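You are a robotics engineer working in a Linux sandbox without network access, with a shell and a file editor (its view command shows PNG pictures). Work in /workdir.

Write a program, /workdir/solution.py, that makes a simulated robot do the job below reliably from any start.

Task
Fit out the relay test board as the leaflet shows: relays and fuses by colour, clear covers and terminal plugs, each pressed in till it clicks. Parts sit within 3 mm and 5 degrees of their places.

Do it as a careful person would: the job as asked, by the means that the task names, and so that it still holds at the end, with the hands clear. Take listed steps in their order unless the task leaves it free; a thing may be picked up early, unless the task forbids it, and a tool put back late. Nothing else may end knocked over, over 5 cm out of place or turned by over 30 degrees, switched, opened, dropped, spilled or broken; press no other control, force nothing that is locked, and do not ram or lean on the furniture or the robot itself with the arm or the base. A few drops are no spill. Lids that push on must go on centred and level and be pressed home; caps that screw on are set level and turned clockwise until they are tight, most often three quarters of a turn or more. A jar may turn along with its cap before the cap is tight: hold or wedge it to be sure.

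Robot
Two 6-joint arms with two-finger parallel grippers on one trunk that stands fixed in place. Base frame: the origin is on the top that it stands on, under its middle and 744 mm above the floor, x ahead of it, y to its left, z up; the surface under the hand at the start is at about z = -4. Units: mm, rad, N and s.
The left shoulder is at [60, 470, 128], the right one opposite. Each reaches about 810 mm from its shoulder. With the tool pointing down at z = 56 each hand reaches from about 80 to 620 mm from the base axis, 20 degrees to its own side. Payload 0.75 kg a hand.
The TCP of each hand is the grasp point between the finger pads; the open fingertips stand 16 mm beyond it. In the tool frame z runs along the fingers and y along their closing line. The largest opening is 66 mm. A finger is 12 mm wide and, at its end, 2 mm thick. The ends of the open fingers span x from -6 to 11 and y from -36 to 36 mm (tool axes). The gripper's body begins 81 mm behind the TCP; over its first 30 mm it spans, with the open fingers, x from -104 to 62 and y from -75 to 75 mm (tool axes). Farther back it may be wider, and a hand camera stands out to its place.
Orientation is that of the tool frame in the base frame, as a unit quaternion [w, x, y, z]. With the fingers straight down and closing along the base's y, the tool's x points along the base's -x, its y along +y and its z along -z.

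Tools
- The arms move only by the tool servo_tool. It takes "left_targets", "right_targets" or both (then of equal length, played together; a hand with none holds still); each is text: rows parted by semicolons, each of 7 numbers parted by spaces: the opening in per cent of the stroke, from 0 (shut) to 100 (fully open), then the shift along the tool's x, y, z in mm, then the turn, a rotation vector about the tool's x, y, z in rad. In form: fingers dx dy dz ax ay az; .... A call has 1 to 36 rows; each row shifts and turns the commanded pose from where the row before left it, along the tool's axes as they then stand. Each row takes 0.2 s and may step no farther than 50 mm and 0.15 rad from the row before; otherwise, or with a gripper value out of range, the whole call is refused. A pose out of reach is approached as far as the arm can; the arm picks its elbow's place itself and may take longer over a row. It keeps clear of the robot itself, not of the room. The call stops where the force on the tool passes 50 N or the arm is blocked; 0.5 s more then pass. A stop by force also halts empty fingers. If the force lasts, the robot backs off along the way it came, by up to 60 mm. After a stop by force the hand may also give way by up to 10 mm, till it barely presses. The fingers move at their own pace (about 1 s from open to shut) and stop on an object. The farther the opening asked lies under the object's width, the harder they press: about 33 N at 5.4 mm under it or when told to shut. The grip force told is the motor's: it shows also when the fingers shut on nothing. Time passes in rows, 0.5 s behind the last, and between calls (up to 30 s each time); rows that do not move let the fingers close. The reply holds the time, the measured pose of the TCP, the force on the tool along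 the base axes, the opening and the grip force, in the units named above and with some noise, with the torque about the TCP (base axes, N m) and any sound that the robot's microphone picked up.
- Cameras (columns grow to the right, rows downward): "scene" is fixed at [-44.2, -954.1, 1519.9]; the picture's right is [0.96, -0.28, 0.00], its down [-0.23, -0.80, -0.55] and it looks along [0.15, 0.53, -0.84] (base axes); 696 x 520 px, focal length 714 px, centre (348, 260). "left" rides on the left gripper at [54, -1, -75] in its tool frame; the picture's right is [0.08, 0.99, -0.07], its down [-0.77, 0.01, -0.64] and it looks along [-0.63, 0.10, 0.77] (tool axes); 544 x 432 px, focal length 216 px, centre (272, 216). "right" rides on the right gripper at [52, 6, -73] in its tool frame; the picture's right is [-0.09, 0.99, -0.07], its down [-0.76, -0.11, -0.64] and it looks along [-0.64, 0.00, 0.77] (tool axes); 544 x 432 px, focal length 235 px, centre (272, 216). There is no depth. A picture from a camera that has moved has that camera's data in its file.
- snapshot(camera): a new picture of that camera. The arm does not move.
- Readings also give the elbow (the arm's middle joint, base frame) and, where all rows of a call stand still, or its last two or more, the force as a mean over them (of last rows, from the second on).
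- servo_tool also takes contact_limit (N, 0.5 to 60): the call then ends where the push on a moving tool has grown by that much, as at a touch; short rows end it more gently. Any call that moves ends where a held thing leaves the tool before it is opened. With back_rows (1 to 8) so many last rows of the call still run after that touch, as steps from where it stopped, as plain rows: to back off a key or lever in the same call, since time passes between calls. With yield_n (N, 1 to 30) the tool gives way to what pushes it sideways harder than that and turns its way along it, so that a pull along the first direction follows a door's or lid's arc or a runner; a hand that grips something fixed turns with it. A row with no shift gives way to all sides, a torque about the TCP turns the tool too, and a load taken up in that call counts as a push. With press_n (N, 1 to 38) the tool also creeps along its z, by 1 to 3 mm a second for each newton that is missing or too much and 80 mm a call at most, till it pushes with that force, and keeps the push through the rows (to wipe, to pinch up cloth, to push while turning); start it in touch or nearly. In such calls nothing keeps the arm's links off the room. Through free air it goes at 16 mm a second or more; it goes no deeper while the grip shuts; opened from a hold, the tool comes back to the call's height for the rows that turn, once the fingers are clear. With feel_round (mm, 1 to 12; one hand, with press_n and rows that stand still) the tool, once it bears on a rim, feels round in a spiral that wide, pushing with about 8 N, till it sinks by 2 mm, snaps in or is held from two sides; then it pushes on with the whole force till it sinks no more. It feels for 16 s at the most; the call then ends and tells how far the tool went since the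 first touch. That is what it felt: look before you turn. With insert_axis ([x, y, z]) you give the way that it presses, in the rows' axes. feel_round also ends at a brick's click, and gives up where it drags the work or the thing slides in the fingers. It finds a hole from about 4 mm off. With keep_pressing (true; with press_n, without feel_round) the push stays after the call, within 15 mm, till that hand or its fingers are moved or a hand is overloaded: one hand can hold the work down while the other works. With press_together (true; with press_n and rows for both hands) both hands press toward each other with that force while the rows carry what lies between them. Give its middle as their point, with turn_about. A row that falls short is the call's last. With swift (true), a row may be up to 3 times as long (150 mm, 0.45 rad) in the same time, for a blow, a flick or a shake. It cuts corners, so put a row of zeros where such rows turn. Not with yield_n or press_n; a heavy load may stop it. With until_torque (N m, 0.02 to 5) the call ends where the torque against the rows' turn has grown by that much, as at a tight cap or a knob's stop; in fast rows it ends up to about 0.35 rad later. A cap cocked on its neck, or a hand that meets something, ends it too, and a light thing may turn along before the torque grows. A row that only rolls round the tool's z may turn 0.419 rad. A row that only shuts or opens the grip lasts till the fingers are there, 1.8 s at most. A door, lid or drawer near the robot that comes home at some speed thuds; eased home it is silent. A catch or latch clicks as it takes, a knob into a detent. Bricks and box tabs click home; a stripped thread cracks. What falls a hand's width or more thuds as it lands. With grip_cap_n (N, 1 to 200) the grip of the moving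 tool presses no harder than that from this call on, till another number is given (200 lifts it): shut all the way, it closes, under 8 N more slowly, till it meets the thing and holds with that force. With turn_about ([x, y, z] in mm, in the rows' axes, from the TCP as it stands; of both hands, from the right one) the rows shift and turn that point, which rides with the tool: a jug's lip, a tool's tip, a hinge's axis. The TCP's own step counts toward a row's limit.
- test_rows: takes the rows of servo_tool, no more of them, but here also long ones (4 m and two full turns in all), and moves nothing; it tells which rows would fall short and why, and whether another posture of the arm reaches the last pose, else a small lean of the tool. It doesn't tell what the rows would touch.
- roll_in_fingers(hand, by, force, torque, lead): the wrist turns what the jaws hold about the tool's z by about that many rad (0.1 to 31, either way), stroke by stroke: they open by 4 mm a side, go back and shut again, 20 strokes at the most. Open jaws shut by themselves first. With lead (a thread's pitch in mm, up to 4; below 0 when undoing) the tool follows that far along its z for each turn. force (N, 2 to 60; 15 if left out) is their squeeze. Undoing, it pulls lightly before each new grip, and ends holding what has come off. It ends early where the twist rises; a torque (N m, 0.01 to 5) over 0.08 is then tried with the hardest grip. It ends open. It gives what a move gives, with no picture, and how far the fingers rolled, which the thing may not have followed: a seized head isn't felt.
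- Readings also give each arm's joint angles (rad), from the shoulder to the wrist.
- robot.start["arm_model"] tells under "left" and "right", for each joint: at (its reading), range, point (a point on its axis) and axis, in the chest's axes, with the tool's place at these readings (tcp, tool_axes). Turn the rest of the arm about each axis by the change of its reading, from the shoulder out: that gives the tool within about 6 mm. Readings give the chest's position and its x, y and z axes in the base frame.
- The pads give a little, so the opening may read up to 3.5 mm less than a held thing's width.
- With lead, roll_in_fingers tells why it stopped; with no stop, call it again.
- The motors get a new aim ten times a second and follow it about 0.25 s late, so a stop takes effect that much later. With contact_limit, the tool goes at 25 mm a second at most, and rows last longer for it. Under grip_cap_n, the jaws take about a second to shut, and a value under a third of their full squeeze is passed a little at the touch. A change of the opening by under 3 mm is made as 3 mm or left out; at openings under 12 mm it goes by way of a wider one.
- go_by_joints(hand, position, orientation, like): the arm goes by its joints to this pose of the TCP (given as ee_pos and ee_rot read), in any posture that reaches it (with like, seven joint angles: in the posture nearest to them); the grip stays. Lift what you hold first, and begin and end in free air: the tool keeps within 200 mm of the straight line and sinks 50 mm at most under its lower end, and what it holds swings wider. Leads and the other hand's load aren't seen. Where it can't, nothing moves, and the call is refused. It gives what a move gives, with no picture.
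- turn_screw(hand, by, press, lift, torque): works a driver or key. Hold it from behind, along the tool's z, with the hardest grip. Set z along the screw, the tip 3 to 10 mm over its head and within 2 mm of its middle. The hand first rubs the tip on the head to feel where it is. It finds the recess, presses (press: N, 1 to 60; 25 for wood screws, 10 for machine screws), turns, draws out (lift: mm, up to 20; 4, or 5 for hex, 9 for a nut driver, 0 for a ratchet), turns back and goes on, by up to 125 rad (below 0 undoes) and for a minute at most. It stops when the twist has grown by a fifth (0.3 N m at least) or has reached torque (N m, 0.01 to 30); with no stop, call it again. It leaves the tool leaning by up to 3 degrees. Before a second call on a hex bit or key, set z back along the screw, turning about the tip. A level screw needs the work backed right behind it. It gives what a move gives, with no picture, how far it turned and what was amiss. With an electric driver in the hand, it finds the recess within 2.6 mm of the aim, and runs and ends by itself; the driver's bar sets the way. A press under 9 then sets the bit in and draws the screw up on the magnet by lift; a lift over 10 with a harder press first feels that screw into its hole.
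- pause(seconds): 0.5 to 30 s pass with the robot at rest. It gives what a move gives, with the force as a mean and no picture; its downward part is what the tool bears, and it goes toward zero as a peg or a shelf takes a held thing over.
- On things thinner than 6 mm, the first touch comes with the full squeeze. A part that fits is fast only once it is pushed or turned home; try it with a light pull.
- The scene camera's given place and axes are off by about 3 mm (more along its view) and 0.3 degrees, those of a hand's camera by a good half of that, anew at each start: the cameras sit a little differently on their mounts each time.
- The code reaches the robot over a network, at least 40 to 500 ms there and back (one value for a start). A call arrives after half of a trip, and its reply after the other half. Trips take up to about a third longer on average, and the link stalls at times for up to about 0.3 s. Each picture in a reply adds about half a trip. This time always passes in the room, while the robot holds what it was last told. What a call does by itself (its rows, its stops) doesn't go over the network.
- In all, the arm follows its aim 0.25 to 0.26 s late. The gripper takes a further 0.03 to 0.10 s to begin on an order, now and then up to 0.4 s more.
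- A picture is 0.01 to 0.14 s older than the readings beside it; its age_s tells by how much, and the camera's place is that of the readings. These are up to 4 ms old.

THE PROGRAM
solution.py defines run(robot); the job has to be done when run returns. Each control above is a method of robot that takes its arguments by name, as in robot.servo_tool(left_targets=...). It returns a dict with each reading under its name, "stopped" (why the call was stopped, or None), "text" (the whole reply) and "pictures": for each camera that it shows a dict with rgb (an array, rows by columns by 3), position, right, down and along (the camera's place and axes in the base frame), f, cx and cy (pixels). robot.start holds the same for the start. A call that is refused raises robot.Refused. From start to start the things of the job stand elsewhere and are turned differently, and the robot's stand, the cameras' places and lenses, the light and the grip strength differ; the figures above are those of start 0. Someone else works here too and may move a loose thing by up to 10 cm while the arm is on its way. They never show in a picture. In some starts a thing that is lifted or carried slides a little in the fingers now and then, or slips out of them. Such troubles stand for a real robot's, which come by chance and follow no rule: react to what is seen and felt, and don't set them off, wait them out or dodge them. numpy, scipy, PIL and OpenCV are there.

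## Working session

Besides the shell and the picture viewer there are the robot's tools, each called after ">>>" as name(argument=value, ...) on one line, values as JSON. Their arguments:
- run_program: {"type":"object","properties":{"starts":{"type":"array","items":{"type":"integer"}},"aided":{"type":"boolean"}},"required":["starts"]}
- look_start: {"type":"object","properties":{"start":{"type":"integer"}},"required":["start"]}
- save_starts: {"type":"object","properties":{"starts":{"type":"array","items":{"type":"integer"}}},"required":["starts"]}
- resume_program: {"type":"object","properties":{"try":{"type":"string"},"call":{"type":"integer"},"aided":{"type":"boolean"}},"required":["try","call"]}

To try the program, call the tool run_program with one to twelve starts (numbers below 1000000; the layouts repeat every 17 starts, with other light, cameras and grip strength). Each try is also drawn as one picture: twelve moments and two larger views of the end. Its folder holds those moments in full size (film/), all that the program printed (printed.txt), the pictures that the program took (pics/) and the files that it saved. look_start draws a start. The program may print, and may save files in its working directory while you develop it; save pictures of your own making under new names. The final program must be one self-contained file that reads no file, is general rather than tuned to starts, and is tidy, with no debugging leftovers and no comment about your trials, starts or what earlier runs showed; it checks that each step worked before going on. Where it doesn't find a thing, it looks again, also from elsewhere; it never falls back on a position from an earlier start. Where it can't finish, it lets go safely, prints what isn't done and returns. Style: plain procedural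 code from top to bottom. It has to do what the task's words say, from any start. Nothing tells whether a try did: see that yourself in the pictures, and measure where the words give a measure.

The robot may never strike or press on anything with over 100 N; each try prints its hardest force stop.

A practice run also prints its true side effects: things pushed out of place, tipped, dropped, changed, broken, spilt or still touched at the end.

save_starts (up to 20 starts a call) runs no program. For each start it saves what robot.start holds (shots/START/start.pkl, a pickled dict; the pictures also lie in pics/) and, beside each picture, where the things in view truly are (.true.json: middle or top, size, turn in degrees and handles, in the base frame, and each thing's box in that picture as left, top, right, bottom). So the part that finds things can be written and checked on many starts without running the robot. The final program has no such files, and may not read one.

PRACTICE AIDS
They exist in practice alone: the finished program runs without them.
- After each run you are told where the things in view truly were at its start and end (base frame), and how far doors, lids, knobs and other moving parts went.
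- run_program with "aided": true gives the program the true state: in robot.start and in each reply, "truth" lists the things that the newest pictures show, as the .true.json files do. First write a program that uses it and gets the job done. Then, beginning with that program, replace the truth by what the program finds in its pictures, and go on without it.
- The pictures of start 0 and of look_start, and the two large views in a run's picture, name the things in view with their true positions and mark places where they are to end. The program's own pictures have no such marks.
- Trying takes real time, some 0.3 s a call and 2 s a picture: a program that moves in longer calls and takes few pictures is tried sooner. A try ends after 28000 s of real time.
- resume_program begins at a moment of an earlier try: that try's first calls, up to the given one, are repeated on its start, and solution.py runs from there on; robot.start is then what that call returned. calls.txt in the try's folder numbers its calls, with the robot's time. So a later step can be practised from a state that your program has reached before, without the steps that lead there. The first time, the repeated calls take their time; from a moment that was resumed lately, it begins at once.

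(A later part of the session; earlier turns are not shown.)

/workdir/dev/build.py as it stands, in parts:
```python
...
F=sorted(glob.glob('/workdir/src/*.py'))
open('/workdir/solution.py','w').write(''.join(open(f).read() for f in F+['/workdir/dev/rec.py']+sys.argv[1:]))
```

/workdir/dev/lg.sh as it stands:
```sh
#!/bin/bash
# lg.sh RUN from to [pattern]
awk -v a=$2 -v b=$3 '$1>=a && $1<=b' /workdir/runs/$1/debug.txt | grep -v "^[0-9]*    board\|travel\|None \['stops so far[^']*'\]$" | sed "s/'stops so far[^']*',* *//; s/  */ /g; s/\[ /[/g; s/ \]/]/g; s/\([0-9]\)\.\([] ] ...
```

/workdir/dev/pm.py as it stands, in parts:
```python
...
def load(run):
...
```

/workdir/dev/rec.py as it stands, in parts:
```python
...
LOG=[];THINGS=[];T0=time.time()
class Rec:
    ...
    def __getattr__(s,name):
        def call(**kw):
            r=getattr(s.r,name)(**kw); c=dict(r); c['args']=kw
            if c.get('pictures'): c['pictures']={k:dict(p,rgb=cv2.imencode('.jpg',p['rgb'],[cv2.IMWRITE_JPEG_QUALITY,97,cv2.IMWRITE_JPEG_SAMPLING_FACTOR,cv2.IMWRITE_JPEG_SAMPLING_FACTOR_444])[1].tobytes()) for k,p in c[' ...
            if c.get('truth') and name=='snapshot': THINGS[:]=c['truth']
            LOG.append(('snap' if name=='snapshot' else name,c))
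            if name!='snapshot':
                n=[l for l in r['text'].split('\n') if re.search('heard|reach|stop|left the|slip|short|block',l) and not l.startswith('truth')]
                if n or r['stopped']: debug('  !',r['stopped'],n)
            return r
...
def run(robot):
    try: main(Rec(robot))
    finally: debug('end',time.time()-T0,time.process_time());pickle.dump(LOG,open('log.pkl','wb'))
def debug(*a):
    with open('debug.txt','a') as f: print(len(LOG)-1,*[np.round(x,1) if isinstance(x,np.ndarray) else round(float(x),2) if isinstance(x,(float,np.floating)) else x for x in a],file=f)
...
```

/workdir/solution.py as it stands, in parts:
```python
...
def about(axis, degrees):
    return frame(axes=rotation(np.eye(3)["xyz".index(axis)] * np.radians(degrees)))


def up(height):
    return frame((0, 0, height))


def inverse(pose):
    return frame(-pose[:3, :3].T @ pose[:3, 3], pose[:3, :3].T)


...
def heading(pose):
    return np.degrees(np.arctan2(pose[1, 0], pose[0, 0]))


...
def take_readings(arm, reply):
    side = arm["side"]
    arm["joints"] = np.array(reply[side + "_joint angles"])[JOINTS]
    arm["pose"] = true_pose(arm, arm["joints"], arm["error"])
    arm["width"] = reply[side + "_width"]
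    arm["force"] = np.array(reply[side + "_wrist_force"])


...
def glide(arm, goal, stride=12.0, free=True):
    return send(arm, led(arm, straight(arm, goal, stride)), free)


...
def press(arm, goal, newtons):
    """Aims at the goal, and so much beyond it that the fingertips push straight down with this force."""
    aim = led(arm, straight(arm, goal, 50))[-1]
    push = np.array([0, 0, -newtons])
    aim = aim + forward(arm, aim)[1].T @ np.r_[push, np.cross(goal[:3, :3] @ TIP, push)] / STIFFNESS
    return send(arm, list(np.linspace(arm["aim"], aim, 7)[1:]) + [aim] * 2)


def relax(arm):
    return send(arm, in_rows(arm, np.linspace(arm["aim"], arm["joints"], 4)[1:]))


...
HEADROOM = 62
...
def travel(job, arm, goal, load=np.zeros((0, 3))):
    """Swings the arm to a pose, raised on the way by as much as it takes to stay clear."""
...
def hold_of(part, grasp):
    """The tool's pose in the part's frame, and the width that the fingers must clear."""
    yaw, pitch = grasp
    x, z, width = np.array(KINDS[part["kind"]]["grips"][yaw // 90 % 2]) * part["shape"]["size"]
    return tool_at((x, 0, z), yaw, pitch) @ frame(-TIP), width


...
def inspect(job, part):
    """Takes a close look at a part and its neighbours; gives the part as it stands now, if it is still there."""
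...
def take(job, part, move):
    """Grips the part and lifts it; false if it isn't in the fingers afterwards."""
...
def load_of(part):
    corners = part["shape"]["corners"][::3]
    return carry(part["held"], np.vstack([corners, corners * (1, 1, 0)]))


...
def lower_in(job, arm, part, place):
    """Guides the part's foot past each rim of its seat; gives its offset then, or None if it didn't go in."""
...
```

```bash
cd /workdir && dev/lg.sh 013_start4 0 2000 'fill|heard|check|holes|grip|press 42|stopped|plan' | sed 's/held \[[^]]*\]//' | cut -c1-120 | head -130
```

```text
44 === fill blue relay 4 T:rel 201 359 14 y-12 t0
46 plan 4.31 ('left', (90, 12)) (1.8, 43.7) (2.4, 43.7) seat 1
58 grip 28.0 30.78
70 ! None ['heard: snap']
77 check 0.54 [-0.2 -0.2 0.1 2.2 0.8 -0.4] T:rel 267 -111 34 y-6 t2
77 === fill blue relay 1 T:rel 216 287 14 y-124 t0
81 === fill blue relay 1 T:rel 216 287 14 y-124 t0
85 === fill blue relay 1 T:rel 216 287 14 y-124 t0
89 === fill blue relay 1 T:rel 216 287 14 y-124 t0
93 === fill blue relay 1 T:rel 216 287 14 y-124 t0
97 === fill blue relay 1 T:rel 216 287 14 y-124 t0
101 === fill yellow relay 3 T:rel 186 184 14 y-1 t0
105 === fill yellow relay 3 T:rel 216 287 14 y-124 t0
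107 plan 0.1 ('left', (0, 0)) (0.0, 37.3) (0.0, 37.3) seat 1
119 grip 20.7 24.33
131 press 42 [-6.5 13.7 34.2] [-0.2 0.5 -4.1] False 20.7
141 press 42 [6 -15 46.6] [0 -1.1 0.1] False 20.7
151 press 42 [-7.5 20.1 32.7] [0.3 -0.3 -0.7] False 20.7
160 === fill yellow relay 3 T:rel 186 184 14 y-1 t0
162 plan 0.1 ('left', (0, 0)) (0.0, 37.3) (0.0, 37.3) seat 1
168 grip 20.7 24.33
246 ! None ['heard: snap']
253 check 0.58 [-0.3 -0.5 -0.5 0.1 1.3 -0.3] T:rel 272 -57 34 y-6 t0
253 === fill yellow relay 2 T:rel 193 237 14 y-20 t0
255 plan 0.0 ('left', (0, 0)) (0.0, 37.3) (0.0, 37.3) seat 1
261 grip 20.7 24.33
277 ! None ['heard: snap']
284 check 0.53 [-0.3 -0.6 -1.1 -0.2 1.3 0.5] T:rel 277 -3 34 y-5 t0
284 === fill clear cover 4 T:cov 278 170 14 y-108 t0
286 plan 5.37 ('right', (0, -32)) (2.8, 45.7) (2.5, 45.7) seat 2
297 grip 31.6 32.76
310 press 42 [-1 -2.6 23.6] [-1.7 0.5 -4.1] False 31.6
322 press 42 [3.2 10 26.8] [-0.5 -0.4 -4.5] False 31.6
334 press 42 [0.4 0.6 24.7] [-1 -0.6 -3.8] False 31.6
343 === fill clear cover 4 T:cov 279 226 14 y-92 t0
346 plan 4.89 ('right', (0, -32)) (2.3, 45.7) (2.5, 45.7) seat 2
357 grip 31.9 32.76
369 ! None ['heard: snap']
372 ! None ['heard: pop']
378 check 0.74 [-0.1 0.1 1.2 0.1 -1.3 0.8] T:cov 267 -110 41 y176 t0
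378 === fill clear cover 3 T:cov 279 226 14 y-92 t0
381 plan 1.53 ('left', (0, 0)) (0.0, 45.7) (1.5, 45.7) seat 2
393 grip 31.6 32.76
406 ! None ['heard: snap']
413 check 0.58 [-0.5 -0.3 0.5 -0.3 0 0.1] T:cov 272 -56 40 y175 t0
413 === fill clear cover 2 T:cov 281 284 14 y-111 t0
415 plan 1.07 ('left', (0, 0)) (0.0, 45.7) (1.0, 45.7) seat 2
425 grip 31.6 32.76
438 press 42 [0.8 -4.9 23.8] [-0.8 0.2 -13.7] False 31.6
450 press 42 [0 -0.7 23.4] [-1.2 0.4 -12.7] False 31.6
476 press 42 [-0.3 2 19] [2.4 2.8 -18.7] False 30.5
485 === fill clear cover 2 T:cov 275 345 14 y91 t0
491 === fill clear cover 2 T:cov 275 345 14 y92 t0
493 plan 1.07 ('left', (0, 0)) (0.0, 45.7) (1.0, 45.7) seat 2
505 grip 31.6 32.76
518 press 42 [0.2 -4.8 25] [-0.5 -0.2 -13.2] False 31.9
533 press 42 [2.1 -4.9 21] [-0.9 -0.4 -14.6] False 31.6
552 press 42 [-0.9 0 15.2] [-2.2 3.2 -23.4] False 31.6
561 === fill clear cover 2 T:rel 214 292 14 y-119 t0
563 plan 1.07 ('left', (0, 0)) (0.0, 45.7) (1.0, 45.7) seat 2
573 grip 31.6 32.76
587 press 42 [3.2 -10.7 25.1] [-0.5 0 -14.4] False 31.6
604 press 42 [-1.1 0.9 26.1] [0.4 1.6 -12] False 31.9
627 press 42 [-0.5 0.8 23.2] [-1.7 2.2 -13.4] False 31.6
636 === fill clear cover 2 T:rel 214 292 14 y-119 t0
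638 plan 1.09 ('left', (0, 0)) (0.0, 45.7) (1.0, 45.7) seat 2
646 grip 31.6 32.76
659 press 42 [-1.4 2.5 22.6] [-1.1 0.1 -14] False 31.9
676 press 42 [2.7 -10.2 26.5] [-0.8 0.4 -11.8] False 31.6
692 press 42 [-2.7 4.8 27.6] [-0.4 0.1 -4.3] False 31.6
701 === fill clear cover 2 T:rel 214 292 14 y-119 t0
703 plan 1.08 ('left', (0, 0)) (0.0, 45.7) (1.0, 45.7) seat 2
709 grip 31.6 32.76
723 press 42 [0 -0.4 23.6] [-0.4 0.9 -14] False 31.6
738 press 42 [4.7 -10.3 23.2] [1.7 -1.3 -11] False 31.6
758 press 42 [1.4 -5.6 37.5] [-0.3 0.3 -3.8] False 31.6
767 === fill clear cover 1 T:rel 220 293 14 y-120 t0
769 plan 0.02 ('left', (0, 0)) (0.0, 45.7) (0.0, 45.7) seat 2
775 grip 31.6 32.76
788 ! None ['heard: snap']
797 check 0.66 [0 -0.1 -0.3 0 0.7 0.2] T:cov 282 51 40 y-5 t0
797 === fill blue fuse 3 T:fus 303 -212 11 y-9 t0
800 plan 0.0 ('right', (0, 0)) (0.0, 41.7) (0.0, 41.7) seat 2
810 grip 28.0 28.79
818 ! None ['heard: snap']
827 check 0.44 [-0.6 -0.2 0.8 0 1.4 -0.8] T:fus 229 -52 28 y-6 t1
827 === fill red fuse 1 T:fus 295 -265 11 y-9 t0
829 plan 0.0 ('right', (0, 0)) (0.0, 41.7) (0.0, 41.7) seat 2
835 grip 28.0 28.79
843 ! None ['heard: snap']
852 check 0.39 [-0.2 -0.3 0 0.4 1.1 0.7] T:fus 238 55 28 y-5 t0
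852 === fill red fuse 2 T:fus 286 -319 11 y-9 t0
854 plan 0.0 ('right', (0, 0)) (0.0, 41.7) (0.0, 41.7) seat 2
864 grip 28.0 28.79
872 ! None ['heard: snap']
881 check 0.28 [-0.3 -0.3 -0.1 0.5 1.5 0.8] T:fus 233 1 28 y-5 t0
881 === fill red fuse 4 T:plu 183 -357 8 y-9 t3
883 plan 0.0 ('right', (0, 0)) (0.0, 41.7) (0.0, 41.7) seat 2
889 grip 28.0 28.79
901 ! None ['heard: snap']
910 check 0.44 [-0.5 -0.5 0 -0.3 1.9 0.6] T:fus 224 -106 28 y-5 t0
910 === fill green plug 1 T:plu 208 -197 8 y-9 t4
912 holes -0.5 -0.1 -0.43
912 plan 0.01 ('right', (0, 0)) (0.0, 36.8) (0.0, 36.8) seat 1
918 grip 23.0 23.83
929 ! None ['heard: snap']
938 check 0.49 [-0.8 0.1 -0.6 0.5 0.7 0] T:plu 200 59 24 y-6 t0
938 === fill green plug 2 T:plu 183 -357 8 y-9 t4
940 holes -0.48 -0.07 -0.38
940 plan 0.01 ('right', (0, 0)) (0.0, 36.8) (0.0, 36.8) seat 1
947 === fill green plug 2 T:plu 183 -357 8 y-9 t4
949 holes -0.37 -0.07 -0.3
949 plan 0.02 ('right', (0, 0)) (0.0, 36.8) (0.0, 36.8) seat 1
956 === fill green plug 2 T:plu 218 -250 8 y-15 t5
958 holes 0.41 -0.35 -0.32
958 plan 74.61 ('right', (180, -135)) (4.9, 36.8) (10.9, 36.8) [113.9 -121.1 0.4] 193
969 grip 23.0 23.83
977 === fill green plug 2 T:fus 229 -52 28 y-6 t1
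979 holes 0.7 -0.43 -0.36
979 plan 66.09 ('right', (0, 135)) (2.2, 36.8) (5.0, 36.8) [117.6 -190 0.4] 193
989 grip 23.2 23.83
998 === fill green plug 2 T:plu 102 -137 60 y50 t90
1000 holes -0.93 -0.03 -0.32
1000 plan 30.27 ('right', (0, -45)) (5.2, 36.8) (5.0, 36.8) [105 -100 -7.8] 3
1006 grip 23.0 23.83
1015 === fill green plug 2 T:plu 84 -194 62 y-179 t90
1019 === fill green plug 3 T:fus 229 -52 28 y-6 t1
1025 === fill green plug 3 T:plu 183 -357 8 y-9 t4
1027 holes 0.85 -0.23 -0.28
1027 plan 39.69 ('right', (0, 45)) (5.5, 36.8) (34.1, 36.8) seat 1
```

```bash
cd /workdir && python - <<'E'
import pickle
L=pickle.load(open('runs/013_start2/log.pkl','rb'))
for k in (176,205,218,231,258,290,302,314,341,377):
    r=L[k][1]
    print(k,[ (t['name'],t['centre'],t['yaw'],t['tilt']) for t in r['truth'] if abs(t['centre'][1])<120 and 'cover' in t['name']][:3])
print([l[:200] for l in L[205][1]['text'].split('\n')])
print(L[205][1]['truth'][0])
print([k for k,(t,r) in enumerate(L) if t=='snap' and 'heard' in r['text']])
E
```

```text
176 [('relay cover', [283.0, -57.0, 43.0], 81.0, 0)]
205 [('relay cover', [291.0, -8.0, 43.0], 80.0, 0), ('relay cover', [283.0, -57.0, 43.0], 81.0, 0)]
218 [('relay cover', [291.0, -8.0, 43.0], 81.0, 0), ('relay cover', [283.0, -57.0, 43.0], 81.0, 0)]
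231 [('relay cover', [291.0, -8.0, 42.0], 81.0, 0), ('relay cover', [283.0, -57.0, 43.0], 81.0, 0)]
258 [('relay cover', [283.0, -57.0, 43.0], 81.0, 0), ('relay cover', [291.0, -8.0, 43.0], -99.0, 0)]
290 [('relay cover', [298.0, 42.0, 43.0], 81.0, 0), ('relay cover', [283.0, -57.0, 43.0], 81.0, 0), ('relay cover', [291.0, -8.0, 43.0], -99.0, 0)]
302 [('relay cover', [299.0, 42.0, 43.0], 80.0, 0), ('relay cover', [283.0, -57.0, 43.0], 81.0, 0), ('relay cover', [291.0, -8.0, 43.0], -99.0, 0)]
314 [('relay cover', [299.0, 41.0, 43.0], 81.0, 0), ('relay cover', [283.0, -57.0, 43.0], 81.0, 0), ('relay cover', [291.0, -8.0, 43.0], -99.0, 0)]
341 [('relay cover', [299.0, 41.0, 43.0], -100.0, 0), ('relay cover', [283.0, -57.0, 43.0], 81.0, 0), ('relay cover', [291.0, -8.0, 43.0], -99.0, 0)]
377 [('relay cover', [307.0, 91.0, 43.0], 81.0, 1), ('relay cover', [299.0, 42.0, 43.0], -100.0, 0), ('relay cover', [283.0, -57.0, 43.0], 81.0, 0)]
['taken']
{'name': 'blue relay', 'centre': [329.0, 369.0, 19.0], 'size': [26.0, 31.0, 37.0], 'yaw': 166.0, 'tilt': 0, 'foot_top_z': [1.0, 37.0]}
[]
```

```bash
cd /workdir && dev/lg.sh 013_start4 286 324 | cut -c1-150; echo; dev/lg.sh 013_start4 357 442 | grep -v near | cut -c1-150
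```

```text
286 plan 5.37 ('right', (0, -32)) (2.8, 45.7) (2.5, 45.7) seat 2
290 near 26.83 0.59 1.45 [-0.6 0.1 1.8] [-0.2 0.2 -6.7] [0.3 3.2 3.7] T:cov 278 170 14 y-108 t0
292 near 0 0.52 1.4 [-0.3 -0.7 -0.4] [0 0 -5.5] [-0.4 -3.2 2.4] T:cov 278 170 14 y-108 t0
294 near 0 0.51 1.38 [1.1 0.2 2.5] [0.4 0 -8.5] [5.6 17.7 -2.5] T:cov 278 170 14 y-108 t0
296 near 0 0.58 1.45 [-0.2 0.1 -1.9] [0.6 -2.2 -4.5] [7 19.7 -2.3] T:cov 278 170 14 y-108 t0
297 grip 31.6 32.76
299 held 0.57 [-3.1 -0.2 -3.3 -0.3 1.4 0.1] T:cov 280 169 66 y-107 t1
302 gauge [-0.2 -1.1 36.5 0.1 -1.7 0.2] q 0.56 held [0.6 -0.1 0.3 -0.3 -1.3 0.3] F [0.8 0.3 4.7] False T:cov 267 -111 76 y175 t0
304 gauge [0.8 -0.8 26.3 -0.1 -0.2 -0.2] q 0.6 held [0.8 -0.2 0.5 -0.1 -1.2 0.4] F [-1.8 -6.1 1.6] False T:cov 268 -111 66 y175 t2
306 gauge [0.6 0 4.1 0.1 1.6 0.1] q 0.54 held [1.4 0 -0.1 -0.4 0.6 0.5] F [-3.1 0.4 10.9] False T:cov 269 -110 44 y175 t1
307 press 12 [-3.7 -3 19.9] [-1.1 0.4 0.3] False 31.6
308 press 24 [-4.4 -8.2 24.1] [-1.3 1.2 -3.7] False 31.6
309 press 34 [1.4 10.6 21.5] [-1.7 0.6 -3.3] False 31.6
310 press 42 [-1 -2.6 23.6] [-1.7 0.5 -4.1] False 31.6
312 gauge [-0.8 0.3 0.4 -0.4 -1.4 0.7] q 0.45 held [-0.2 -0.1 -2.9 -0.2 -2.1 -0.2] F [0.4 -1.1 -0.7] False T:cov 267 -110 42 y175 t2
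314 gauge [1.5 -0.8 41.5 0.2 -1.3 -0.2] q 0.53 held [-2 -0.2 -3.7 -0.1 -2.8 0.1] F [0.2 0.3 -7] False T:cov 269 -111 81 y174 t1
316 gauge [-0.5 0.3 26.8 -0.1 -0.2 -0.2] q 0.57 held [-1.9 -0.3 -3.5 0.1 -3 0.6] F [0.3 2.1 3.2] False T:cov 267 -110 67 y175 t0
318 gauge [-0.2 -0.4 1.4 -0.4 -0.5 0] q 0.53 held [-1.8 -0.3 -3.4 0.3 -3.8 0.3] F [-0.3 2.3 4.7] False T:cov 267 -110 42 y175 t1
319 press 12 [-2.1 -3.6 18.9] [0.5 0.2 0.8] False 31.6
320 press 24 [-3.5 -5.9 22.6] [0 0.8 -2] False 31.6
321 press 34 [1.6 6.8 23.9] [-0.3 0.7 -2.9] False 31.6
322 press 42 [3.2 10 26.8] [-0.5 -0.4 -4.5] False 31.6
324 gauge [-0.4 -0.1 -0.3 -0.4 -3.1 1.3] q 0.45 held [-3.3 0.1 -6.1 -0.4 -6 -0.5] F [0.7 -0.5 0.8] False T:cov 267 -110 42 y175 t2

357 grip 31.9 32.76
359 held 0.52 [-1.4 0.2 -2.8 -0.9 4.7 1.6] T:cov 276 176 69 y-110 t0
362 gauge [-0.9 -0.5 37.3 -0.3 -1 0.5] q 0.53 held [-0.1 0.1 -0.8 -0.6 0.1 1.1] F [0.9 -0.3 2.9] False T:cov 266 -110 77 y176 t0
364 gauge [0.8 0.2 27.3 0.3 -1 -0.3] q 0.59 held [-0.3 0.1 -0.6 -0.6 -1 1.2] F [0.8 1.6 3.6] False T:cov 268 -110 67 y175 t1
366 gauge [0.1 -0.1 2.2 0.4 1.3 0.7] q 0.56 held [0.2 0.4 -0.7 -1.1 0.1 0.8] F [-0.7 2 3.9] False T:cov 268 -110 42 y176 t2
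367 press 12 [-2.1 -1.5 19.5] [-0.4 0.6 0] False 31.6
368 press 24 [0.8 7.3 17.6] [-0.4 0.2 0.6] False 31.6
369 ! None ['heard: snap']
369 press 34 [-0.3 -1.7 25] [-1.4 0.6 -7.4] True 31.9
371 gauge [-1.6 -0.2 -8.5 -0.6 1.8 1] q 0.45 held [1.9 0.2 0 -0.8 0.9 0.6] F [0.4 3.4 -1.1] True T:rel 268 -110 34 y-5 t1
372 ! None ['heard: pop']
373 gauge [0.5 -1.5 -4.3 0 -1.8 -0.6] q 0.41 held [1.2 0.2 1.2 -0.6 -1.4 1.2] F [2.2 4.8 -5.6] True T:rel 268 -110 34 y-5 t1
378 check 0.74 [-0.1 0.1 1.2 0.1 -1.3 0.8] T:cov 267 -110 41 y176 t0
378 === fill clear cover 3 T:cov 279 226 14 y-92 t0
381 plan 1.53 ('left', (0, 0)) (0.0, 45.7) (1.5, 45.7) seat 2
393 grip 31.6 32.76
395 held 0.7 [3 0.1 -1.6 0.1 1.3 0.3] T:cov 279 224 76 y-92 t0
398 gauge [0.9 -0.5 32.8 0.6 1.4 -0.2] q 0.61 held [2.5 0 0 0.3 2.2 0.5] F [9.1 -22.3 1] False T:cov 274 -57 73 y175 t1
401 gauge [0.9 -0.6 27 -0.1 -0.7 0.2] q 0.62 held [2.4 0.1 0 0.3 1.7 0.4] F [6 -15 1.7] False T:cov 273 -57 68 y175 t2
403 gauge [-0.6 -0.7 1.2 -0.5 2 0] q 0.58 held [3.5 -0.2 -0.8 0.7 3.9 0] F [4.2 -12.5 12.3] False T:cov 273 -57 41 y175 t1
404 press 12 [-6 12 17.9] [0.1 -0.3 0.7] False 31.6
405 press 24 [-5 12.5 19.3] [0.5 -0.1 0.7] False 31.6
406 ! None ['heard: snap']
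406 press 34 [-0.5 -1.8 22.4] [-0.6 -0.2 -11.2] True 31.6
408 gauge [0.6 0.2 -0.4 0.3 0.2 0.5] q 0.53 held [1.4 0.3 -12 0.4 1.8 -0.3] F [3 -8 4.3] True T:cov 272 -56 40 y175 t0
413 check 0.58 [-0.5 -0.3 0.5 -0.3 0 0.1] T:cov 272 -56 40 y175 t0
413 === fill clear cover 2 T:cov 281 284 14 y-111 t0
415 plan 1.07 ('left', (0, 0)) (0.0, 45.7) (1.0, 45.7) seat 2
425 grip 31.6 32.76
427 held 0.66 [-0.5 0.1 -2.7 0.4 0 0] T:cov 280 284 77 y-111 t0
430 gauge [-0.9 0 36.5 0.1 0.8 -0.2] q 0.63 held [0.3 0 0 0.6 0.8 0.2] F [-0.5 -0.9 3.3] False T:cov 276 -2 77 y175 t1
432 gauge [-0.1 0.2 27.3 -0.1 0.6 -0.4] q 0.59 held [0.6 -0.1 -0.1 0.9 1.4 0.2] F [6.8 -13.4 -0.5] False T:cov 277 -2 68 y175 t0
434 gauge [-0.7 0 1.2 0.5 0.7 0.1] q 0.58 held [1.1 0 -0.3 0.5 2.2 0] F [-2.1 3.9 4.2] False T:cov 277 -2 41 y175 t1
435 press 12 [-5.5 9.9 19.3] [0.3 -0.6 0.5] False 31.6
436 press 24 [0.4 -0.9 21.2] [0.5 -0.3 -0.3] False 31.6
437 press 34 [1.8 -3.3 26.2] [0.3 0.3 -4.7] False 31.6
438 press 42 [0.8 -4.9 23.8] [-0.8 0.2 -13.7] False 31.6
440 gauge [-5.9 0.1 -0.2 1.8 -9.5 0.2] q 0.32 held [5.4 0.2 -11.6 0.4 -8.4 -0.3] F [-0.4 1.5 1.7] False T:rel 277 -3 34 y-5 t0
442 gauge [1.3 0.3 38.2 0.1 3.4 -0.7] q 0.29 held [5.8 0.1 -13.4 0.7 -5 0.5] F [-5.8 10.4 -2.1] False T:cov 288 -3 77 y175 t8
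```

```bash
cd /workdir && dev/lg.sh 013_start4 745 792 'gauge|press|heard|held'| cut -c1-150; echo; dev/lg.sh 013_start1 0 3000 'fill|heard|check|holes|grip|press 42|stopped|plan|held 0' | sed 's/held \[[^]]*\]//' | cut -c1-110 | head -120
```

```text
746 gauge [3.2 0.2 28.1 -0.2 2.1 0.3] q 0.3 held [-1.9 0.1 -14.3 -0.3 -9 -0.3] F [10.1 -15.7 -0.1] False T:cov 285 -3 68 y-6 t15
748 gauge [-1.5 -1.1 9 0.5 9.2 -2] q 0.41 held [-1.5 0.6 -13.9 -1.1 0.1 1.4] F [4.4 -8.7 -1.6] False T:cov 280 -4 50 y-7 t13
750 gauge [-0.8 -1.3 8.5 -0.8 4.7 0.5] q 0.55 held [-0.6 0.1 -14.6 -0.5 4.6 0.7] F [7.1 -14.8 -2.5] False T:cov 278 -3 49 y-5 t4
752 gauge [0.3 -0.3 8.9 0.5 0.1 -0.1] q 0.56 held [-0.8 0.5 -14.9 -1.1 4.5 0.7] F [7.1 -14.8 -2] False T:cov 278 -3 49 y-5 t1
754 gauge [0.2 -0.1 3.8 -0.2 0 0.2] q 0.59 held [-0.6 0.3 -15.2 -1 4.6 0.5] F [6.1 -12.3 0.5] False T:cov 278 -2 44 y-5 t1
755 press 12 [-1.4 2.3 19.3] [-0.7 0.5 -0.1] False 31.6
756 press 24 [-4.8 8 26.5] [0.5 0.7 -3.2] False 31.6
757 press 34 [3.1 -9.8 31.9] [0.5 0.7 -3.8] False 31.6
758 press 42 [1.4 -5.6 37.5] [-0.3 0.3 -3.8] False 31.6
760 gauge [-0.6 1 -1.1 0 1.1 0.4] q 0.52 held [0.2 0.3 -17.6 -0.7 5.8 0.3] F [-2.3 4.8 -1] False T:rel 277 -2 34 y-5 t0
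777 held 0.69 [1.1 -0.1 -1.7 0.4 0.8 0.3] T:cov 261 347 79 y97 t0
780 gauge [-0.2 2.6 33.1 0.7 1.4 0.2] q 0.61 held [1.3 0 0 0.5 1.9 0.3] F [1.2 -1.4 1.9] False T:cov 282 54 74 y-5 t1
783 gauge [0.1 0.1 27.2 -0.1 0.1 0.2] q 0.61 held [1.5 0 -0.1 0.5 2.1 0.2] F [4.3 -6.9 -2.5] False T:cov 282 52 68 y-5 t1
785 gauge [-0.4 0.4 0.8 0.6 0.7 0.1] q 0.59 held [2 0.2 -0.3 0.3 2.9 0.1] F [0.7 -2.6 6.6] False T:cov 282 51 41 y-5 t0
786 press 12 [-3.6 7.7 19.2] [0.7 -0.5 0.8] False 31.6
787 press 24 [2.3 -6.2 23.1] [0.9 -0.9 0.9] False 31.6
788 ! None ['heard: snap']
788 press 34 [1.2 -4.1 23.8] [-1.2 -0.7 -15] True 31.9
790 gauge [-5.3 0 -8.2 3.1 14.5 -2.9] q 0.25 held [4.8 -0.3 -7.3 -1.3 15.7 3.5] F [-3.8 7.1 -3.6] True T:cov 282 51 40 y-5 t0
792 gauge [-0.4 -0.1 -11 -0.1 -0.5 0.3] q 0.22 held [4.8 0.3 -5.5 -0.1 14.7 1.4] F [7.5 -15.9 -2.8] True T:cov 282 51 40 y-5 t0

44 === fill blue relay 4 T:rel 222 404 15 y-139 t0
48 === fill blue relay 4 T:rel 208 235 15 y-58 t0
50 plan 0.45 ('left', (0, 0)) (0.0, 36.7) (0.4, 36.7) seat 1
56 grip 20.2 23.73
58 held 0.35 [-2 0.1 -1.8 0 -0.4 -0.5] T:rel 207 234 79 y-58 t1
80 ! None ['heard: snap']
87 check 0.42 [-0.3 -0.7 -0.1 0 0.5 -0.5] T:rel 294 -56 35 y-4 t0
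103 === fill blue relay 1 T:rel 222 404 15 y-139 t0
109 === fill blue relay 1 T:rel 222 404 15 y-139 t0
113 === fill blue relay 1 T:rel 222 404 15 y-139 t0
119 === fill blue relay 1 T:rel 222 404 15 y-139 t0
125 === fill blue relay 1 T:rel 222 404 15 y-139 t0
129 === fill blue relay 1 T:rel 222 404 15 y-139 t0
135 === fill yellow relay 3 T:rel 236 282 15 y90 t0
137 plan 3.0 ('left', (90, 0)) (1.5, 43.0) (1.5, 43.0) seat 1
146 grip 27.2 30.03
148 held 0.42 [-0.6 0.1 0.7 0.1 -0.6 -0.1] T:rel 237 282 78 y90 t0
155 ! None ['heard: snap']
162 check 0.4 [0 0.4 0.8 0.3 1 1] T:rel 298 -2 35 y-4 t0
162 === fill yellow relay 2 T:rel 259 349 15 y38 t0
164 plan 9.31 ('left', (0, 0)) (0.0, 36.7) (9.3, 29.7) seat 1
172 === fill yellow relay 2 T:rel 266 350 16 y33 t31
174 plan 55.77 ('left', (0, -45)) (21.3, 29.7) (5.0, 36.7) [200.3 235.4 -2.6] 65
179 === fill yellow relay 2 T:rel 266 350 16 y33 t31
181 plan 42.17 ('left', (0, -45)) (7.7, 32.7) (5.0, 36.7) [200.3 235.4 -2.6] 2
186 === fill yellow relay 2 T:rel 266 350 16 y33 t31
188 plan 39.66 ('left', (0, -45)) (5.2, 36.7) (5.0, 36.7) [200.3 235.4 -2.6] 2
198 grip 20.2 23.73
200 held 0.17 [-2 0.4 -1.8 0.6 11.7 -0.3] T:rel 263 343 81 y19 t23
206 === fill yellow relay 2 T:cov 299 278 15 y120 t0
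210 === fill yellow relay 2 T:rel 221 398 15 y-139 t0
212 plan 9.31 ('left', (0, 0)) (0.0, 36.7) (9.3, 29.7) seat 1
222 grip 20.2 23.73
224 held 0.34 [1.3 0.1 -1.3 -0.3 -0.5 0.1] T:rel 219 398 79 y-138 t1
236 press 42 [1.8 -3.4 33.1] [0.5 1 -4.8] False 20.2
246 ! stopped in row 8 (left hand): the force on the tool passed its limit at 50 N (the readings are from afte
246 press 42 [-1.3 1.3 2.5] [-0.1 0.2 0] False 20.2
256 ! stopped in row 8 (left hand): the force on the tool passed its limit at 50 N (the readings are from afte
256 press 42 [-0.9 1.2 3.3] [-0.1 0.1 -0.1] False 20.2
265 === fill clear cover 4 T:cov 346 383 15 y-148 t0
267 plan 0.67 ('left', (0, -12)) (0.3, 44.9) (0.3, 44.9) seat 2
277 grip 31.0 31.97
279 held 0.75 [1.5 0.3 -0.2 -0.8 0.2 0.1] T:cov 346 384 78 y-148 t0
288 press 42 [-2.8 9.8 33.7] [0.4 0.6 -3.9] False 31.0
301 press 42 [-2.3 7.4 38.2] [-2.4 -0.4 -17.6] False 31.0
342 === fill clear cover 4 T:cov 319 326 15 y-36 t0
344 plan 0.83 ('left', (0, -12)) (0.4, 44.9) (0.3, 44.9) seat 2
354 grip 31.0 31.97
356 held 0.76 [0.6 0 -2.8 0 1.4 0.1] T:cov 337 375 78 y-148 t1
370 press 42 [-0.5 -0.7 36.8] [1 1 -2.7] False 31.0
383 press 42 [1.3 -6.9 34.6] [0.3 0.3 -3.1] False 31.0
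417 === fill clear cover 4 T:cov 317 213 15 y59 t0
419 plan 0.84 ('left', (0, -12)) (0.4, 44.9) (0.3, 44.9) seat 2
429 grip 31.0 31.97
431 held 0.65 [-0.5 0.2 0.4 -0.3 0.2 -0.2] T:cov 317 213 77 y60 t0
441 ! None ['heard: snap',]
448 check 0.7 [-3.1 0 1.4 0.1 5.6 0.8] T:cov 294 -56 41 y-3 t0
448 === fill clear cover 3 T:cov 345 384 15 y-149 t90
450 plan 1.08 ('left', (0, 0)) (8.8e-05, 44.9) (1.0, 44.9) seat 2
460 grip 31.0 31.97
462 held 0.7 [-0.1 0.3 0.3 -0.7 0.5 0.1] T:cov 347 381 77 y-149 t90
545 === fill clear cover 3 T:cov 318 323 15 y-37 t0
547 plan 1.08 ('left', (0, 0)) (0.0, 44.9) (1.0, 44.9) seat 2
553 grip 31.0 31.97
555 held 0.7 [-1.3 0 -1 -0.1 -1 0.2] T:cov 343 381 78 y-148 t90
643 === fill clear cover 3 T:cov 319 322 15 y-37 t0
645 plan 1.08 ('left', (0, 0)) (0.0, 44.9) (1.0, 44.9) seat 2
651 grip 31.0 31.97
653 held 0.7 [-1.2 0.2 -2.2 -0.5 -1.5 0.1] T:cov 344 377 78 y-147 t90
740 === fill clear cover 3 T:cov 321 322 15 y-37 t0
742 plan 1.08 ('left', (0, 0)) (0.0, 44.9) (1.0, 44.9) seat 2
748 grip 31.0 31.97
750 held 0.71 [-0.6 0.1 -1.8 -0.1 -0.7 0.3] T:cov 341 375 78 y-145 t90
835 === fill clear cover 3 T:cov 322 322 15 y-37 t0
837 plan 1.08 ('left', (0, 0)) (0.0, 44.9) (1.0, 44.9) seat 2
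847 grip 31.0 31.97
849 held 0.71 [-0.7 0 -1.6 -0.2 -0.8 -0.1] T:cov 343 371 78 y-144 t90
937 === fill clear cover 3 T:cov 323 322 15 y-38 t0
939 plan 1.08 ('left', (0, 0)) (0.0, 44.9) (1.0, 44.9) seat 2
949 grip 31.0 31.97
951 held 0.71 [-1.7 -0.1 -2.2 0.3 -0.3 0.2] T:cov 339 372 80 y-144 t90
1034 === fill clear cover 2 T:cov 323 321 15 y-38 t0
1036 plan 0.0 ('left', (0, 0)) (0.0, 44.9) (0.0, 44.9) seat 2
1042 grip 31.0 31.97
1044 held 0.72 [-1.6 -0.1 -2.1 0.3 -0.9 0.5] T:cov 338 371 80 y-145 t90
1056 press 42 [-1.6 1.2 37.4] [0 0.1 -11.6] False 31.0
1071 press 42 [1.8 -1.6 33.4] [0.6 -0.4 -1.8] False 31.0
1083 press 42 [-0.8 -0.8 32.8] [0.7 0.1 -2.1] False 31.0
1092 === fill clear cover 2 T:cov 323 321 15 y-38 t0
1094 plan 0.0 ('left', (0, 0)) (0.0, 44.9) (0.0, 44.9) seat 2
1102 grip 31.0 31.97
1104 held 0.72 [0.5 0 0.4 -0.1 -0.1 0.1] T:cov 337 368 78 y-145 t90
1115 press 42 [3.7 -8 36.4] [0.9 -0.1 -2.9] False 31.0
1130 press 42 [-2.7 5.6 28.9] [-0.1 -0.7 -2] False 31.0
1142 press 42 [-4.6 9.2 30.6] [-0.2 0.4 -2] False 31.0
1151 === fill clear cover 2 T:cov 324 321 15 y-38 t0
1153 plan 0.0 ('left', (0, 0)) (0.0, 44.9) (0.0, 44.9) seat 2
1159 grip 31.0 31.97
1161 held 0.7 [-0.9 -0.2 -2 0.5 -0.6 0.2] T:cov 336 367 79 y-144 t90
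1173 press 42 [-3.4 6.9 32.8] [0.7 -0.2 -0.9] False 31.0
1188 press 42 [5 -8.1 34] [0.8 -0.8 -4.4] False 31.0
1200 press 42 [2.2 -5.8 34.9] [0.7 -0.7 -1.1] False 31.0
1209 === fill clear cover 2 T:cov 324 320 15 y-38 t0
1211 plan 0.0 ('left', (0, 0)) (0.0, 44.9) (0.0, 44.9) seat 2
1217 grip 31.0 31.97
1219 held 0.72 [-0.7 -0.2 -1.7 0.4 -0.7 -0.1] T:cov 337 367 78 y-144 t90
1232 press 42 [-1.4 5 32.7] [0.9 -0.4 -1] False 31.0
1244 press 42 [2.4 -6.1 36.5] [0.1 -0.4 -3.1] False 31.0
1259 press 42 [2.8 -4.2 35.2] [0.5 -0.6 -2.3] False 31.0
1268 === fill clear cover 2 T:cov 325 320 15 y-38 t0
1270 plan 0.0 ('left', (0, 0)) (0.0, 44.9) (0.0, 44.9) seat 2
1276 grip 31.0 31.97
1278 held 0.7 [-0.8 0 -2.6 0.1 -0.9 0.3] T:cov 340 364 78 y-144 t90
1292 press 42 [-3.2 6.2 33.4] [1 0.1 -0.9] False 31.0
1304 press 42 [2.3 -3.9 32.8] [0.1 -0.9 -2] False 31.0
1316 press 42 [-2.2 5.1 33.1] [0.3 -0.4 -1.6] False 31.0
1325 === fill clear cover 2 T:cov 325 320 15 y-38 t0
1327 plan 0.0 ('left', (0, 0)) (0.0, 44.9) (0.0, 44.9) seat 2
1333 grip 31.0 31.97
1335 held 0.73 [0.8 -0.1 -1.2 0.3 -0.6 0.4] T:cov 339 363 80 y-145 t90
```

```bash
cd /workdir && dev/lg.sh 013_start1 279 305 'gauge|press|heard'| cut -c1-150; echo; dev/lg.sh 013_start1 360 386 'gauge|press|heard'| cut -c1-150; echo; dev/lg.sh 013_start1 431 445 'gauge|press|heard'| cut -c1-150; dev/lg.sh 013_start1 1335 3000 'fill|heard|holes|plan' | cut -c1-100 | head -70
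```

```text
282 gauge [-0.6 2.9 26.4 -0.3 1.6 -0.1] q 0.66 held [1.5 -0.2 0.5 0.3 1.5 -0.2] F [6.2 -21 1.2] False T:cov 294 -53 68 y176 t1
284 gauge [-0.9 -0.2 0.6 0.7 -0.9 0] q 0.64 held [2.1 -0.2 -0.2 0.2 0.8 -0.3] F [1.3 -5.7 9.1] False T:cov 294 -56 41 y176 t1
285 press 12 [-0.3 -0.2 19.8] [-0.3 -0.2 0.2] False 31.0
286 press 24 [-8.7 21.8 30.8] [-0.6 0.1 -1.5] False 31.0
287 press 34 [3 -13.3 34.5] [-0.2 0 -3.5] False 31.0
288 press 42 [-2.8 9.8 33.7] [0.4 0.6 -3.9] False 31.0
290 gauge [-0.4 0.1 -0.1 0.9 -0.8 0.2] q 0.63 held [1.7 -0.3 -2.8 0.6 1.3 -0.5] F [-0.8 -0.7 3.9] False T:cov 294 -56 41 y176 t0
292 gauge [1.6 0.8 31 0.5 1.6 -0.4] q 0.66 held [1.6 -0.4 -2.7 0.9 3 -0.3] F [1.8 -6 -4] False T:cov 296 -55 72 y176 t1
295 gauge [1 1.3 21.1 0.6 -1.3 0.5] q 0.57 held [1.4 -0.4 -1.7 0.8 1.7 -0.6] F [3.3 -9.4 -3.4] False T:cov 295 -55 63 y177 t1
297 gauge [-0.2 0.1 0 0.4 0.3 -0.1] q 0.59 held [1.9 -0.4 -3 0.9 2.5 -0.4] F [-0.5 0.9 3.9] False T:cov 295 -56 41 y176 t0
298 press 12 [-2.4 4.2 17.6] [0 0.1 -0.5] False 31.0
299 press 24 [-2 1.9 21] [-0.4 -0.6 -0.4] False 31.0
300 press 34 [-2.5 9.4 26.2] [-1 -0.4 -2.9] False 31.0
301 press 42 [-2.3 7.4 38.2] [-2.4 -0.4 -17.6] False 31.0
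303 gauge [4 1 -18.7 3.8 -12.1 -3.2] q 0.34 held [-3.6 -0.4 0.1 -0.6 -10.4 2.9] F [0.2 -1.6 4] False T:rel 295 -55 35 y-4 t0
305 gauge [10 2.1 41.5 0 -6.4 2.6] q 0.26 held [-10.7 -0.2 -7 -0.3 -16.8 0.3] F [-6.7 16.3 -3] False T:cov 301 -53 94 y-180 t13

361 gauge [1.5 2 31.5 0.5 -0.7 0.3] q 0.64 held [0.6 -0.2 -0.3 0.3 0.7 -0.1] F [2.8 -9.8 -0.3] False T:cov 295 -54 73 y177 t1
364 gauge [-1.3 1.8 19.3 0.9 2.4 -0.3] q 0.63 held [1.4 -0.2 -0.9 0.3 2.6 -0.1] F [-4.7 14.4 -1.9] False T:cov 294 -54 60 y176 t1
366 gauge [-0.7 0.3 0.7 0.7 -0.8 0] q 0.65 held [1.6 -0.1 -1 0.1 1.8 -0.1] F [4.8 -18.6 1.5] False T:cov 294 -56 41 y176 t2
367 press 12 [-2.5 10.8 5.8] [-0.6 0.3 0.7] False 31.0
368 press 24 [-6.7 16.8 28.4] [0.5 1.2 -0.5] False 31.0
369 press 34 [1.8 -8 34.3] [0.9 0.7 -2.5] False 31.0
370 press 42 [-0.5 -0.7 36.8] [1 1 -2.7] False 31.0
372 gauge [-1.3 0.7 0.3 -0.1 0.3 0.2] q 0.64 held [1.9 -0.6 -4.2 1.2 3.1 -0.6] F [-2.2 3.5 0.5] False T:cov 294 -55 41 y177 t0
374 gauge [0.9 1.4 31.1 0.9 0.1 0] q 0.63 held [1 -0.3 -3.2 0.8 3 -0.8] F [1.5 -3.8 -5.1] False T:cov 295 -55 72 y176 t1
377 gauge [0.4 -0.3 23.9 0 0 -0.1] q 0.65 held [1 -0.3 -3.4 0.9 2.9 -0.8] F [3 -8.4 -3] False T:cov 294 -56 65 y176 t0
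379 gauge [-0.5 0.7 2.3 0.7 -1.2 0.2] q 0.62 held [1.3 -0.1 -3.8 0.5 2 -0.7] F [-0.1 -0.8 4] False T:cov 294 -55 43 y176 t0
380 press 12 [-1.1 -1.7 20.6] [-0.3 -0.5 -0.6] False 31.0
381 press 24 [-3.9 9.9 17.9] [0 -0.2 0] False 31.0
382 press 34 [-2 1.2 37.6] [-0.1 -0.2 -1] False 31.0
383 press 42 [1.3 -6.9 34.6] [0.3 0.3 -3.1] False 31.0
385 gauge [0 1.2 -0.2 0.9 -1.9 -0.1] q 0.63 held [0.3 0 -6.4 0.3 1.8 -0.5] F [0.4 -2 1.5] False T:cov 294 -55 41 y176 t0

434 gauge [-1.9 1.2 30.9 0.8 0.6 -0.3] q 0.71 held [0.5 0 -1.4 -0.1 0.7 0.1] F [7.4 -21.8 -0.2] False T:cov 292 -55 72 y-4 t1
437 gauge [-0.6 0.2 22.8 0.3 0.4 0] q 0.72 held [0.6 0.1 -1.6 -0.2 1.1 0] F [6 -19.7 -0.6] False T:cov 294 -56 64 y-3 t1
439 gauge [0.7 -0.1 4.6 0 -0.9 0.4] q 0.67 held [0.8 0 -1.8 -0.2 0.5 -0.3] F [0.7 -3.8 12.8] False T:cov 295 -56 45 y-3 t1
440 press 12 [-5.4 14.6 19.6] [-0.2 -0.1 0.5] False 31.0
441 ! None ['heard: snap',]
441 press 24 [2.3 -9.4 26.2] [-0.5 0.3 -0.6] True 31.0
443 gauge [-0.9 -0.1 0.5 -0.2 0.9 0.3] q 0.65 held [2.1 -0.2 -2.8 0.2 2.6 -0.1] F [-2.7 11.1 -4.1] True T:cov 294 -56 41 y-3 t0
1383 === fill clear cover 1 T:cov 326 320 15 y-38 t0
1385 plan 0.0 ('left', (0, 0)) (0.0, 44.9) (0.0, 44.9) seat 2
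1439 === fill clear cover 1 T:cov 326 320 15 y-38 t0
1441 plan 0.0 ('left', (0, 0)) (0.0, 44.9) (0.0, 44.9) seat 2
1495 === fill clear cover 1 T:cov 327 319 15 y-39 t0
1497 plan 0.0 ('left', (0, 0)) (0.0, 44.9) (0.0, 44.9) seat 2
1553 === fill clear cover 1 T:cov 327 319 15 y-39 t0
1555 plan 0.01 ('left', (0, 0)) (0.0, 44.9) (0.0, 44.9) seat 2
1613 === fill clear cover 1 T:cov 328 319 15 y-39 t0
1615 plan 0.0 ('left', (0, 0)) (0.0, 44.9) (0.0, 44.9) seat 2
1670 === fill clear cover 1 T:cov 328 319 15 y-39 t0
1672 plan 0.0 ('left', (0, 0)) (0.0, 44.9) (0.0, 44.9) seat 2
1730 === fill blue fuse 3 T:fus 266 -195 13 y3 t0
1733 plan 3.0 ('right', (90, 0)) (1.5, 21.7) (1.5, 21.7) seat 2
1749 ! None ['heard: snap',]
1756 === fill red fuse 1 T:fus 275 -353 13 y3 t0
1758 plan 3.67 ('right', (90, 12)) (1.8, 21.7) (1.8, 21.7) seat 2
1776 ! None ['heard: snap',]
1783 === fill red fuse 2 T:fus 269 -247 13 y3 t0
1785 plan 0.0 ('right', (0, 0)) (0.0, 41.0) (0.0, 41.0) seat 2
1803 ! None ['heard: snap',]
1812 === fill red fuse 4 T:fus 271 -300 13 y3 t0
1814 plan 9.58 ('right', (270, 0)) (1.5, 21.7) (8.0, 14.7) seat 2
1835 ! None ['heard: snap',]
1842 === fill green plug 1 T:fus 261 105 29 y176 t0
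1845 holes -0.01 -0.5 -0.51
1845 plan 19.79 ('left', (270, -45)) (13.2, 25.0) (6.5, 29.0) seat 1
1859 === fill green plug 1 T:fus 255 0 29 y-4 t0
1862 holes 0.86 -0.51 -0.51
1862 plan 43.72 ('left', (0, 90)) (0.0, 36.2) (0.0, 36.2) [126.3 131.3 1.8] 63
1877 === fill green plug 1 T:fus 261 105 29 y176 t0
1879 holes 0.18 -0.57 -0.58
1879 plan 111.23 ('left', (90, -45)) (83.6, 22.0) (6.5, 29.0) [135 80 -6.3] 65
1893 === fill green plug 1 T:fus 258 53 29 y-4 t1
1895 holes 0.06 -0.01 -0.13
1895 plan 56.13 ('left', (0, -135)) (5.3, 36.2) (5.0, 36.2) [323.7 214.4 3.1] 193
1907 === fill green plug 1 T:fus 251 -53 29 y-3 t0
1910 holes 0.04 -0.17 -0.24
1910 plan 154.4 ('right', (0, 135)) (54.9, 36.2) (55.7, 36.2) [375 97.7 1.8] 193
1926 === fill green plug 1 T:fus 258 53 29 y-4 t1
1929 holes 0.67 -0.4 -0.45
1929 plan 84.55 ('left', (90, -45)) (52.7, 25.0) (6.5, 29.0) [375 50 -6.3] 65
1945 === fill green plug 2 T:fus 258 53 29 y-4 t1
1951 === fill green plug 2 T:rel 298 -3 35 y-6 t0
1957 === fill green plug 2 T:fus 258 53 29 y-4 t1
1963 === fill green plug 2 T:rel 298 -3 35 y-6 t0
1969 === fill green plug 2 T:rel 298 -3 35 y-6 t0
1975 === fill green plug 2 T:fus 255 0 29 y-4 t0
1978 holes 0.04 -0.39 -0.36
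1978 plan 100.02 ('left', (270, -90)) (7.6, 22.0) (1.5, 29.0) [143.6 131.3 5.3] 65
1994 === fill green plug 3 T:fus 258 53 29 y-4 t1
1999 === fill green plug 3 T:fus 258 53 29 y-4 t1
2001 holes -0.05 -0.3 -0.23
2001 plan 330.7 ('right', (90, 90)) (69.1, 29.0) (1.5, 29.0) [126.4 58.7 5.3] 65
2019 === fill green plug 3 T:fus 261 105 29 y176 t0
2023 === fill green plug 3 T:fus 261 105 29 y176 t0
2025 holes 0.41 -0.48 -0.47
2025 plan 51.92 ('left', (90, 45)) (7.2, 29.0) (6.5, 29.0) [135 80 -6.3] 65
2035 === fill green plug 3 T:fus 258 53 29 y-4 t1
2037 holes 0.89 -0.5 -0.53
2037 plan 77.46 ('left', (0, 45)) (20.2, 36.2) (57.1, 36.2) seat 65
2045 === fill green plug 3 T:fus 258 53 29 y-4 t1
2047 holes 0.78 -0.46 -0.48
2047 plan 87.56 ('left', (0, 90)) (0.4, 36.2) (0.0, 36.2) [126.3 131.3 1.8] 65
2057 === fill green plug 4 T:fus 261 105 29 y176 t0
2059 holes 0.02 -0.32 -0.39
2059 plan 326.69 ('left', (270, -90)) (65.1, 25.0) (1.5, 29.0) [383.6 41.3 5.3] 65
2069 === fill green plug 4 T:fus 261 105 29 y176 t0
2073 === fill green plug 4 T:fus 255 0 29 y-1 t0
2076 holes 0.6 -0.24 -0.29
```

```bash
cd /workdir
cat > dev/embed.py <<'E'
# embed.py RUN EXP.py : solution.py = src + rec + saved job + experiment
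import sys,glob,zlib,base64
F=sorted(glob.glob('/workdir/src/*.py'))
blob=base64.b64encode(zlib.compress(open('/workdir/runs/%s/job.pkl'%sys.argv[1],'rb').read())).decode()
R='''
import zlib,base64
def restore(robot):
    job=pickle.loads(zlib.decompress(base64.b64decode("%s")));r=robot.pause(seconds=0.5)
    for a in job['arms'].values():
        a['robot']=robot;take_readings(a,r);a['aim']=a['joints'];a['doubt']=1.0
    return job
'''%blob
open('/workdir/solution.py','w').write(''.join(open(f).read() for f in F+['/workdir/dev/rec.py'])+R+open(sys.argv[2]).read())
E
python - <<'E'
import re
s=open('/workdir/dev/rec.py').read()
s=s.replace("and not l.startswith('truth')]","and not l.startswith(('truth','stops so far'))]")
s=s.replace("            r=getattr(s.r,name)(**kw)","            if time.time()-T0>LIMIT: raise SystemExit('dev time limit')\n            r=getattr(s.r,name)(**kw)")
s=s.replace("LOG=[];","LIMIT=1700;LOG=[];").replace("    finally: debug","    except SystemExit as e: print(e)\n    finally: debug")
open('/workdir/dev/rec.py','w').write(s)
E
cat > tmp/e5.py <<'E'
def main(robot):
    job=restore(robot);arm=job['arms']['left']
    for s in job['seats']: s['done']=s['name'].startswith('yellow')
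    job['parts']=[p for p in job['parts'] if not(p['kind']=='relay' and 230<p['pose'][1,3]<340)]
    part=min([p for p in job['parts'] if p['kind']=='cover'],key=lambda p:abs(p['pose'][1,3]-312))
    part=inspect(job,part)
    if abs(heading(part['pose']))>90: part['pose']=part['pose']@about('z',180)
    move={'arm':arm,'grasp':(270,0),'take':48}
    part['planned']=inverse(hold_of(part,move['grasp'])[0])
    print(take(job,part,move))
    S=[s for s in job['seats'] if s['kind']=='cover']
    for k,yaw in ((3,0),(3,180),(2,180),(2,0),(1,0),(1,180),(2,0),(3,0)):
        place=S[k-1]['place']@about('z',yaw);arm['clicked']=False
        goal=job['board']@place@inverse(part['held'])
        debug('=== fill',k,yaw)
        if not travel(job,arm,up(HEADROOM)@goal,load_of(part)): print(k,yaw,'no reach');continue
        glide(arm,up(37)@goal,8)
        off=lower_in(job,arm,part,place)
        if off is not None:
            home=up(-off[2])@arm['pose']
            for n in (12,26):
                if not arm['clicked']: press(arm,home,n)
            relax(arm)
        print(k,yaw,arm['clicked'],off)
        glide(arm,up(HEADROOM)@arm['pose'],6,free=False)
E
python dev/embed.py 013_start2 tmp/e5.py; sed -n '152,158p' runs/013_start2/calls.txt | cut -c1-100; ls -la solution.py
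```

```text
152 516.2 s servo_tool
153 518.4 s servo_tool
154 519.8 s servo_tool
155 519.8 s snapshot
156 523.9 s servo_tool
157 524.0 s snapshot
158 526.5 s servo_tool
-rw-r--r-- 1 agent agent 178306 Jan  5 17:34 solution.py
```

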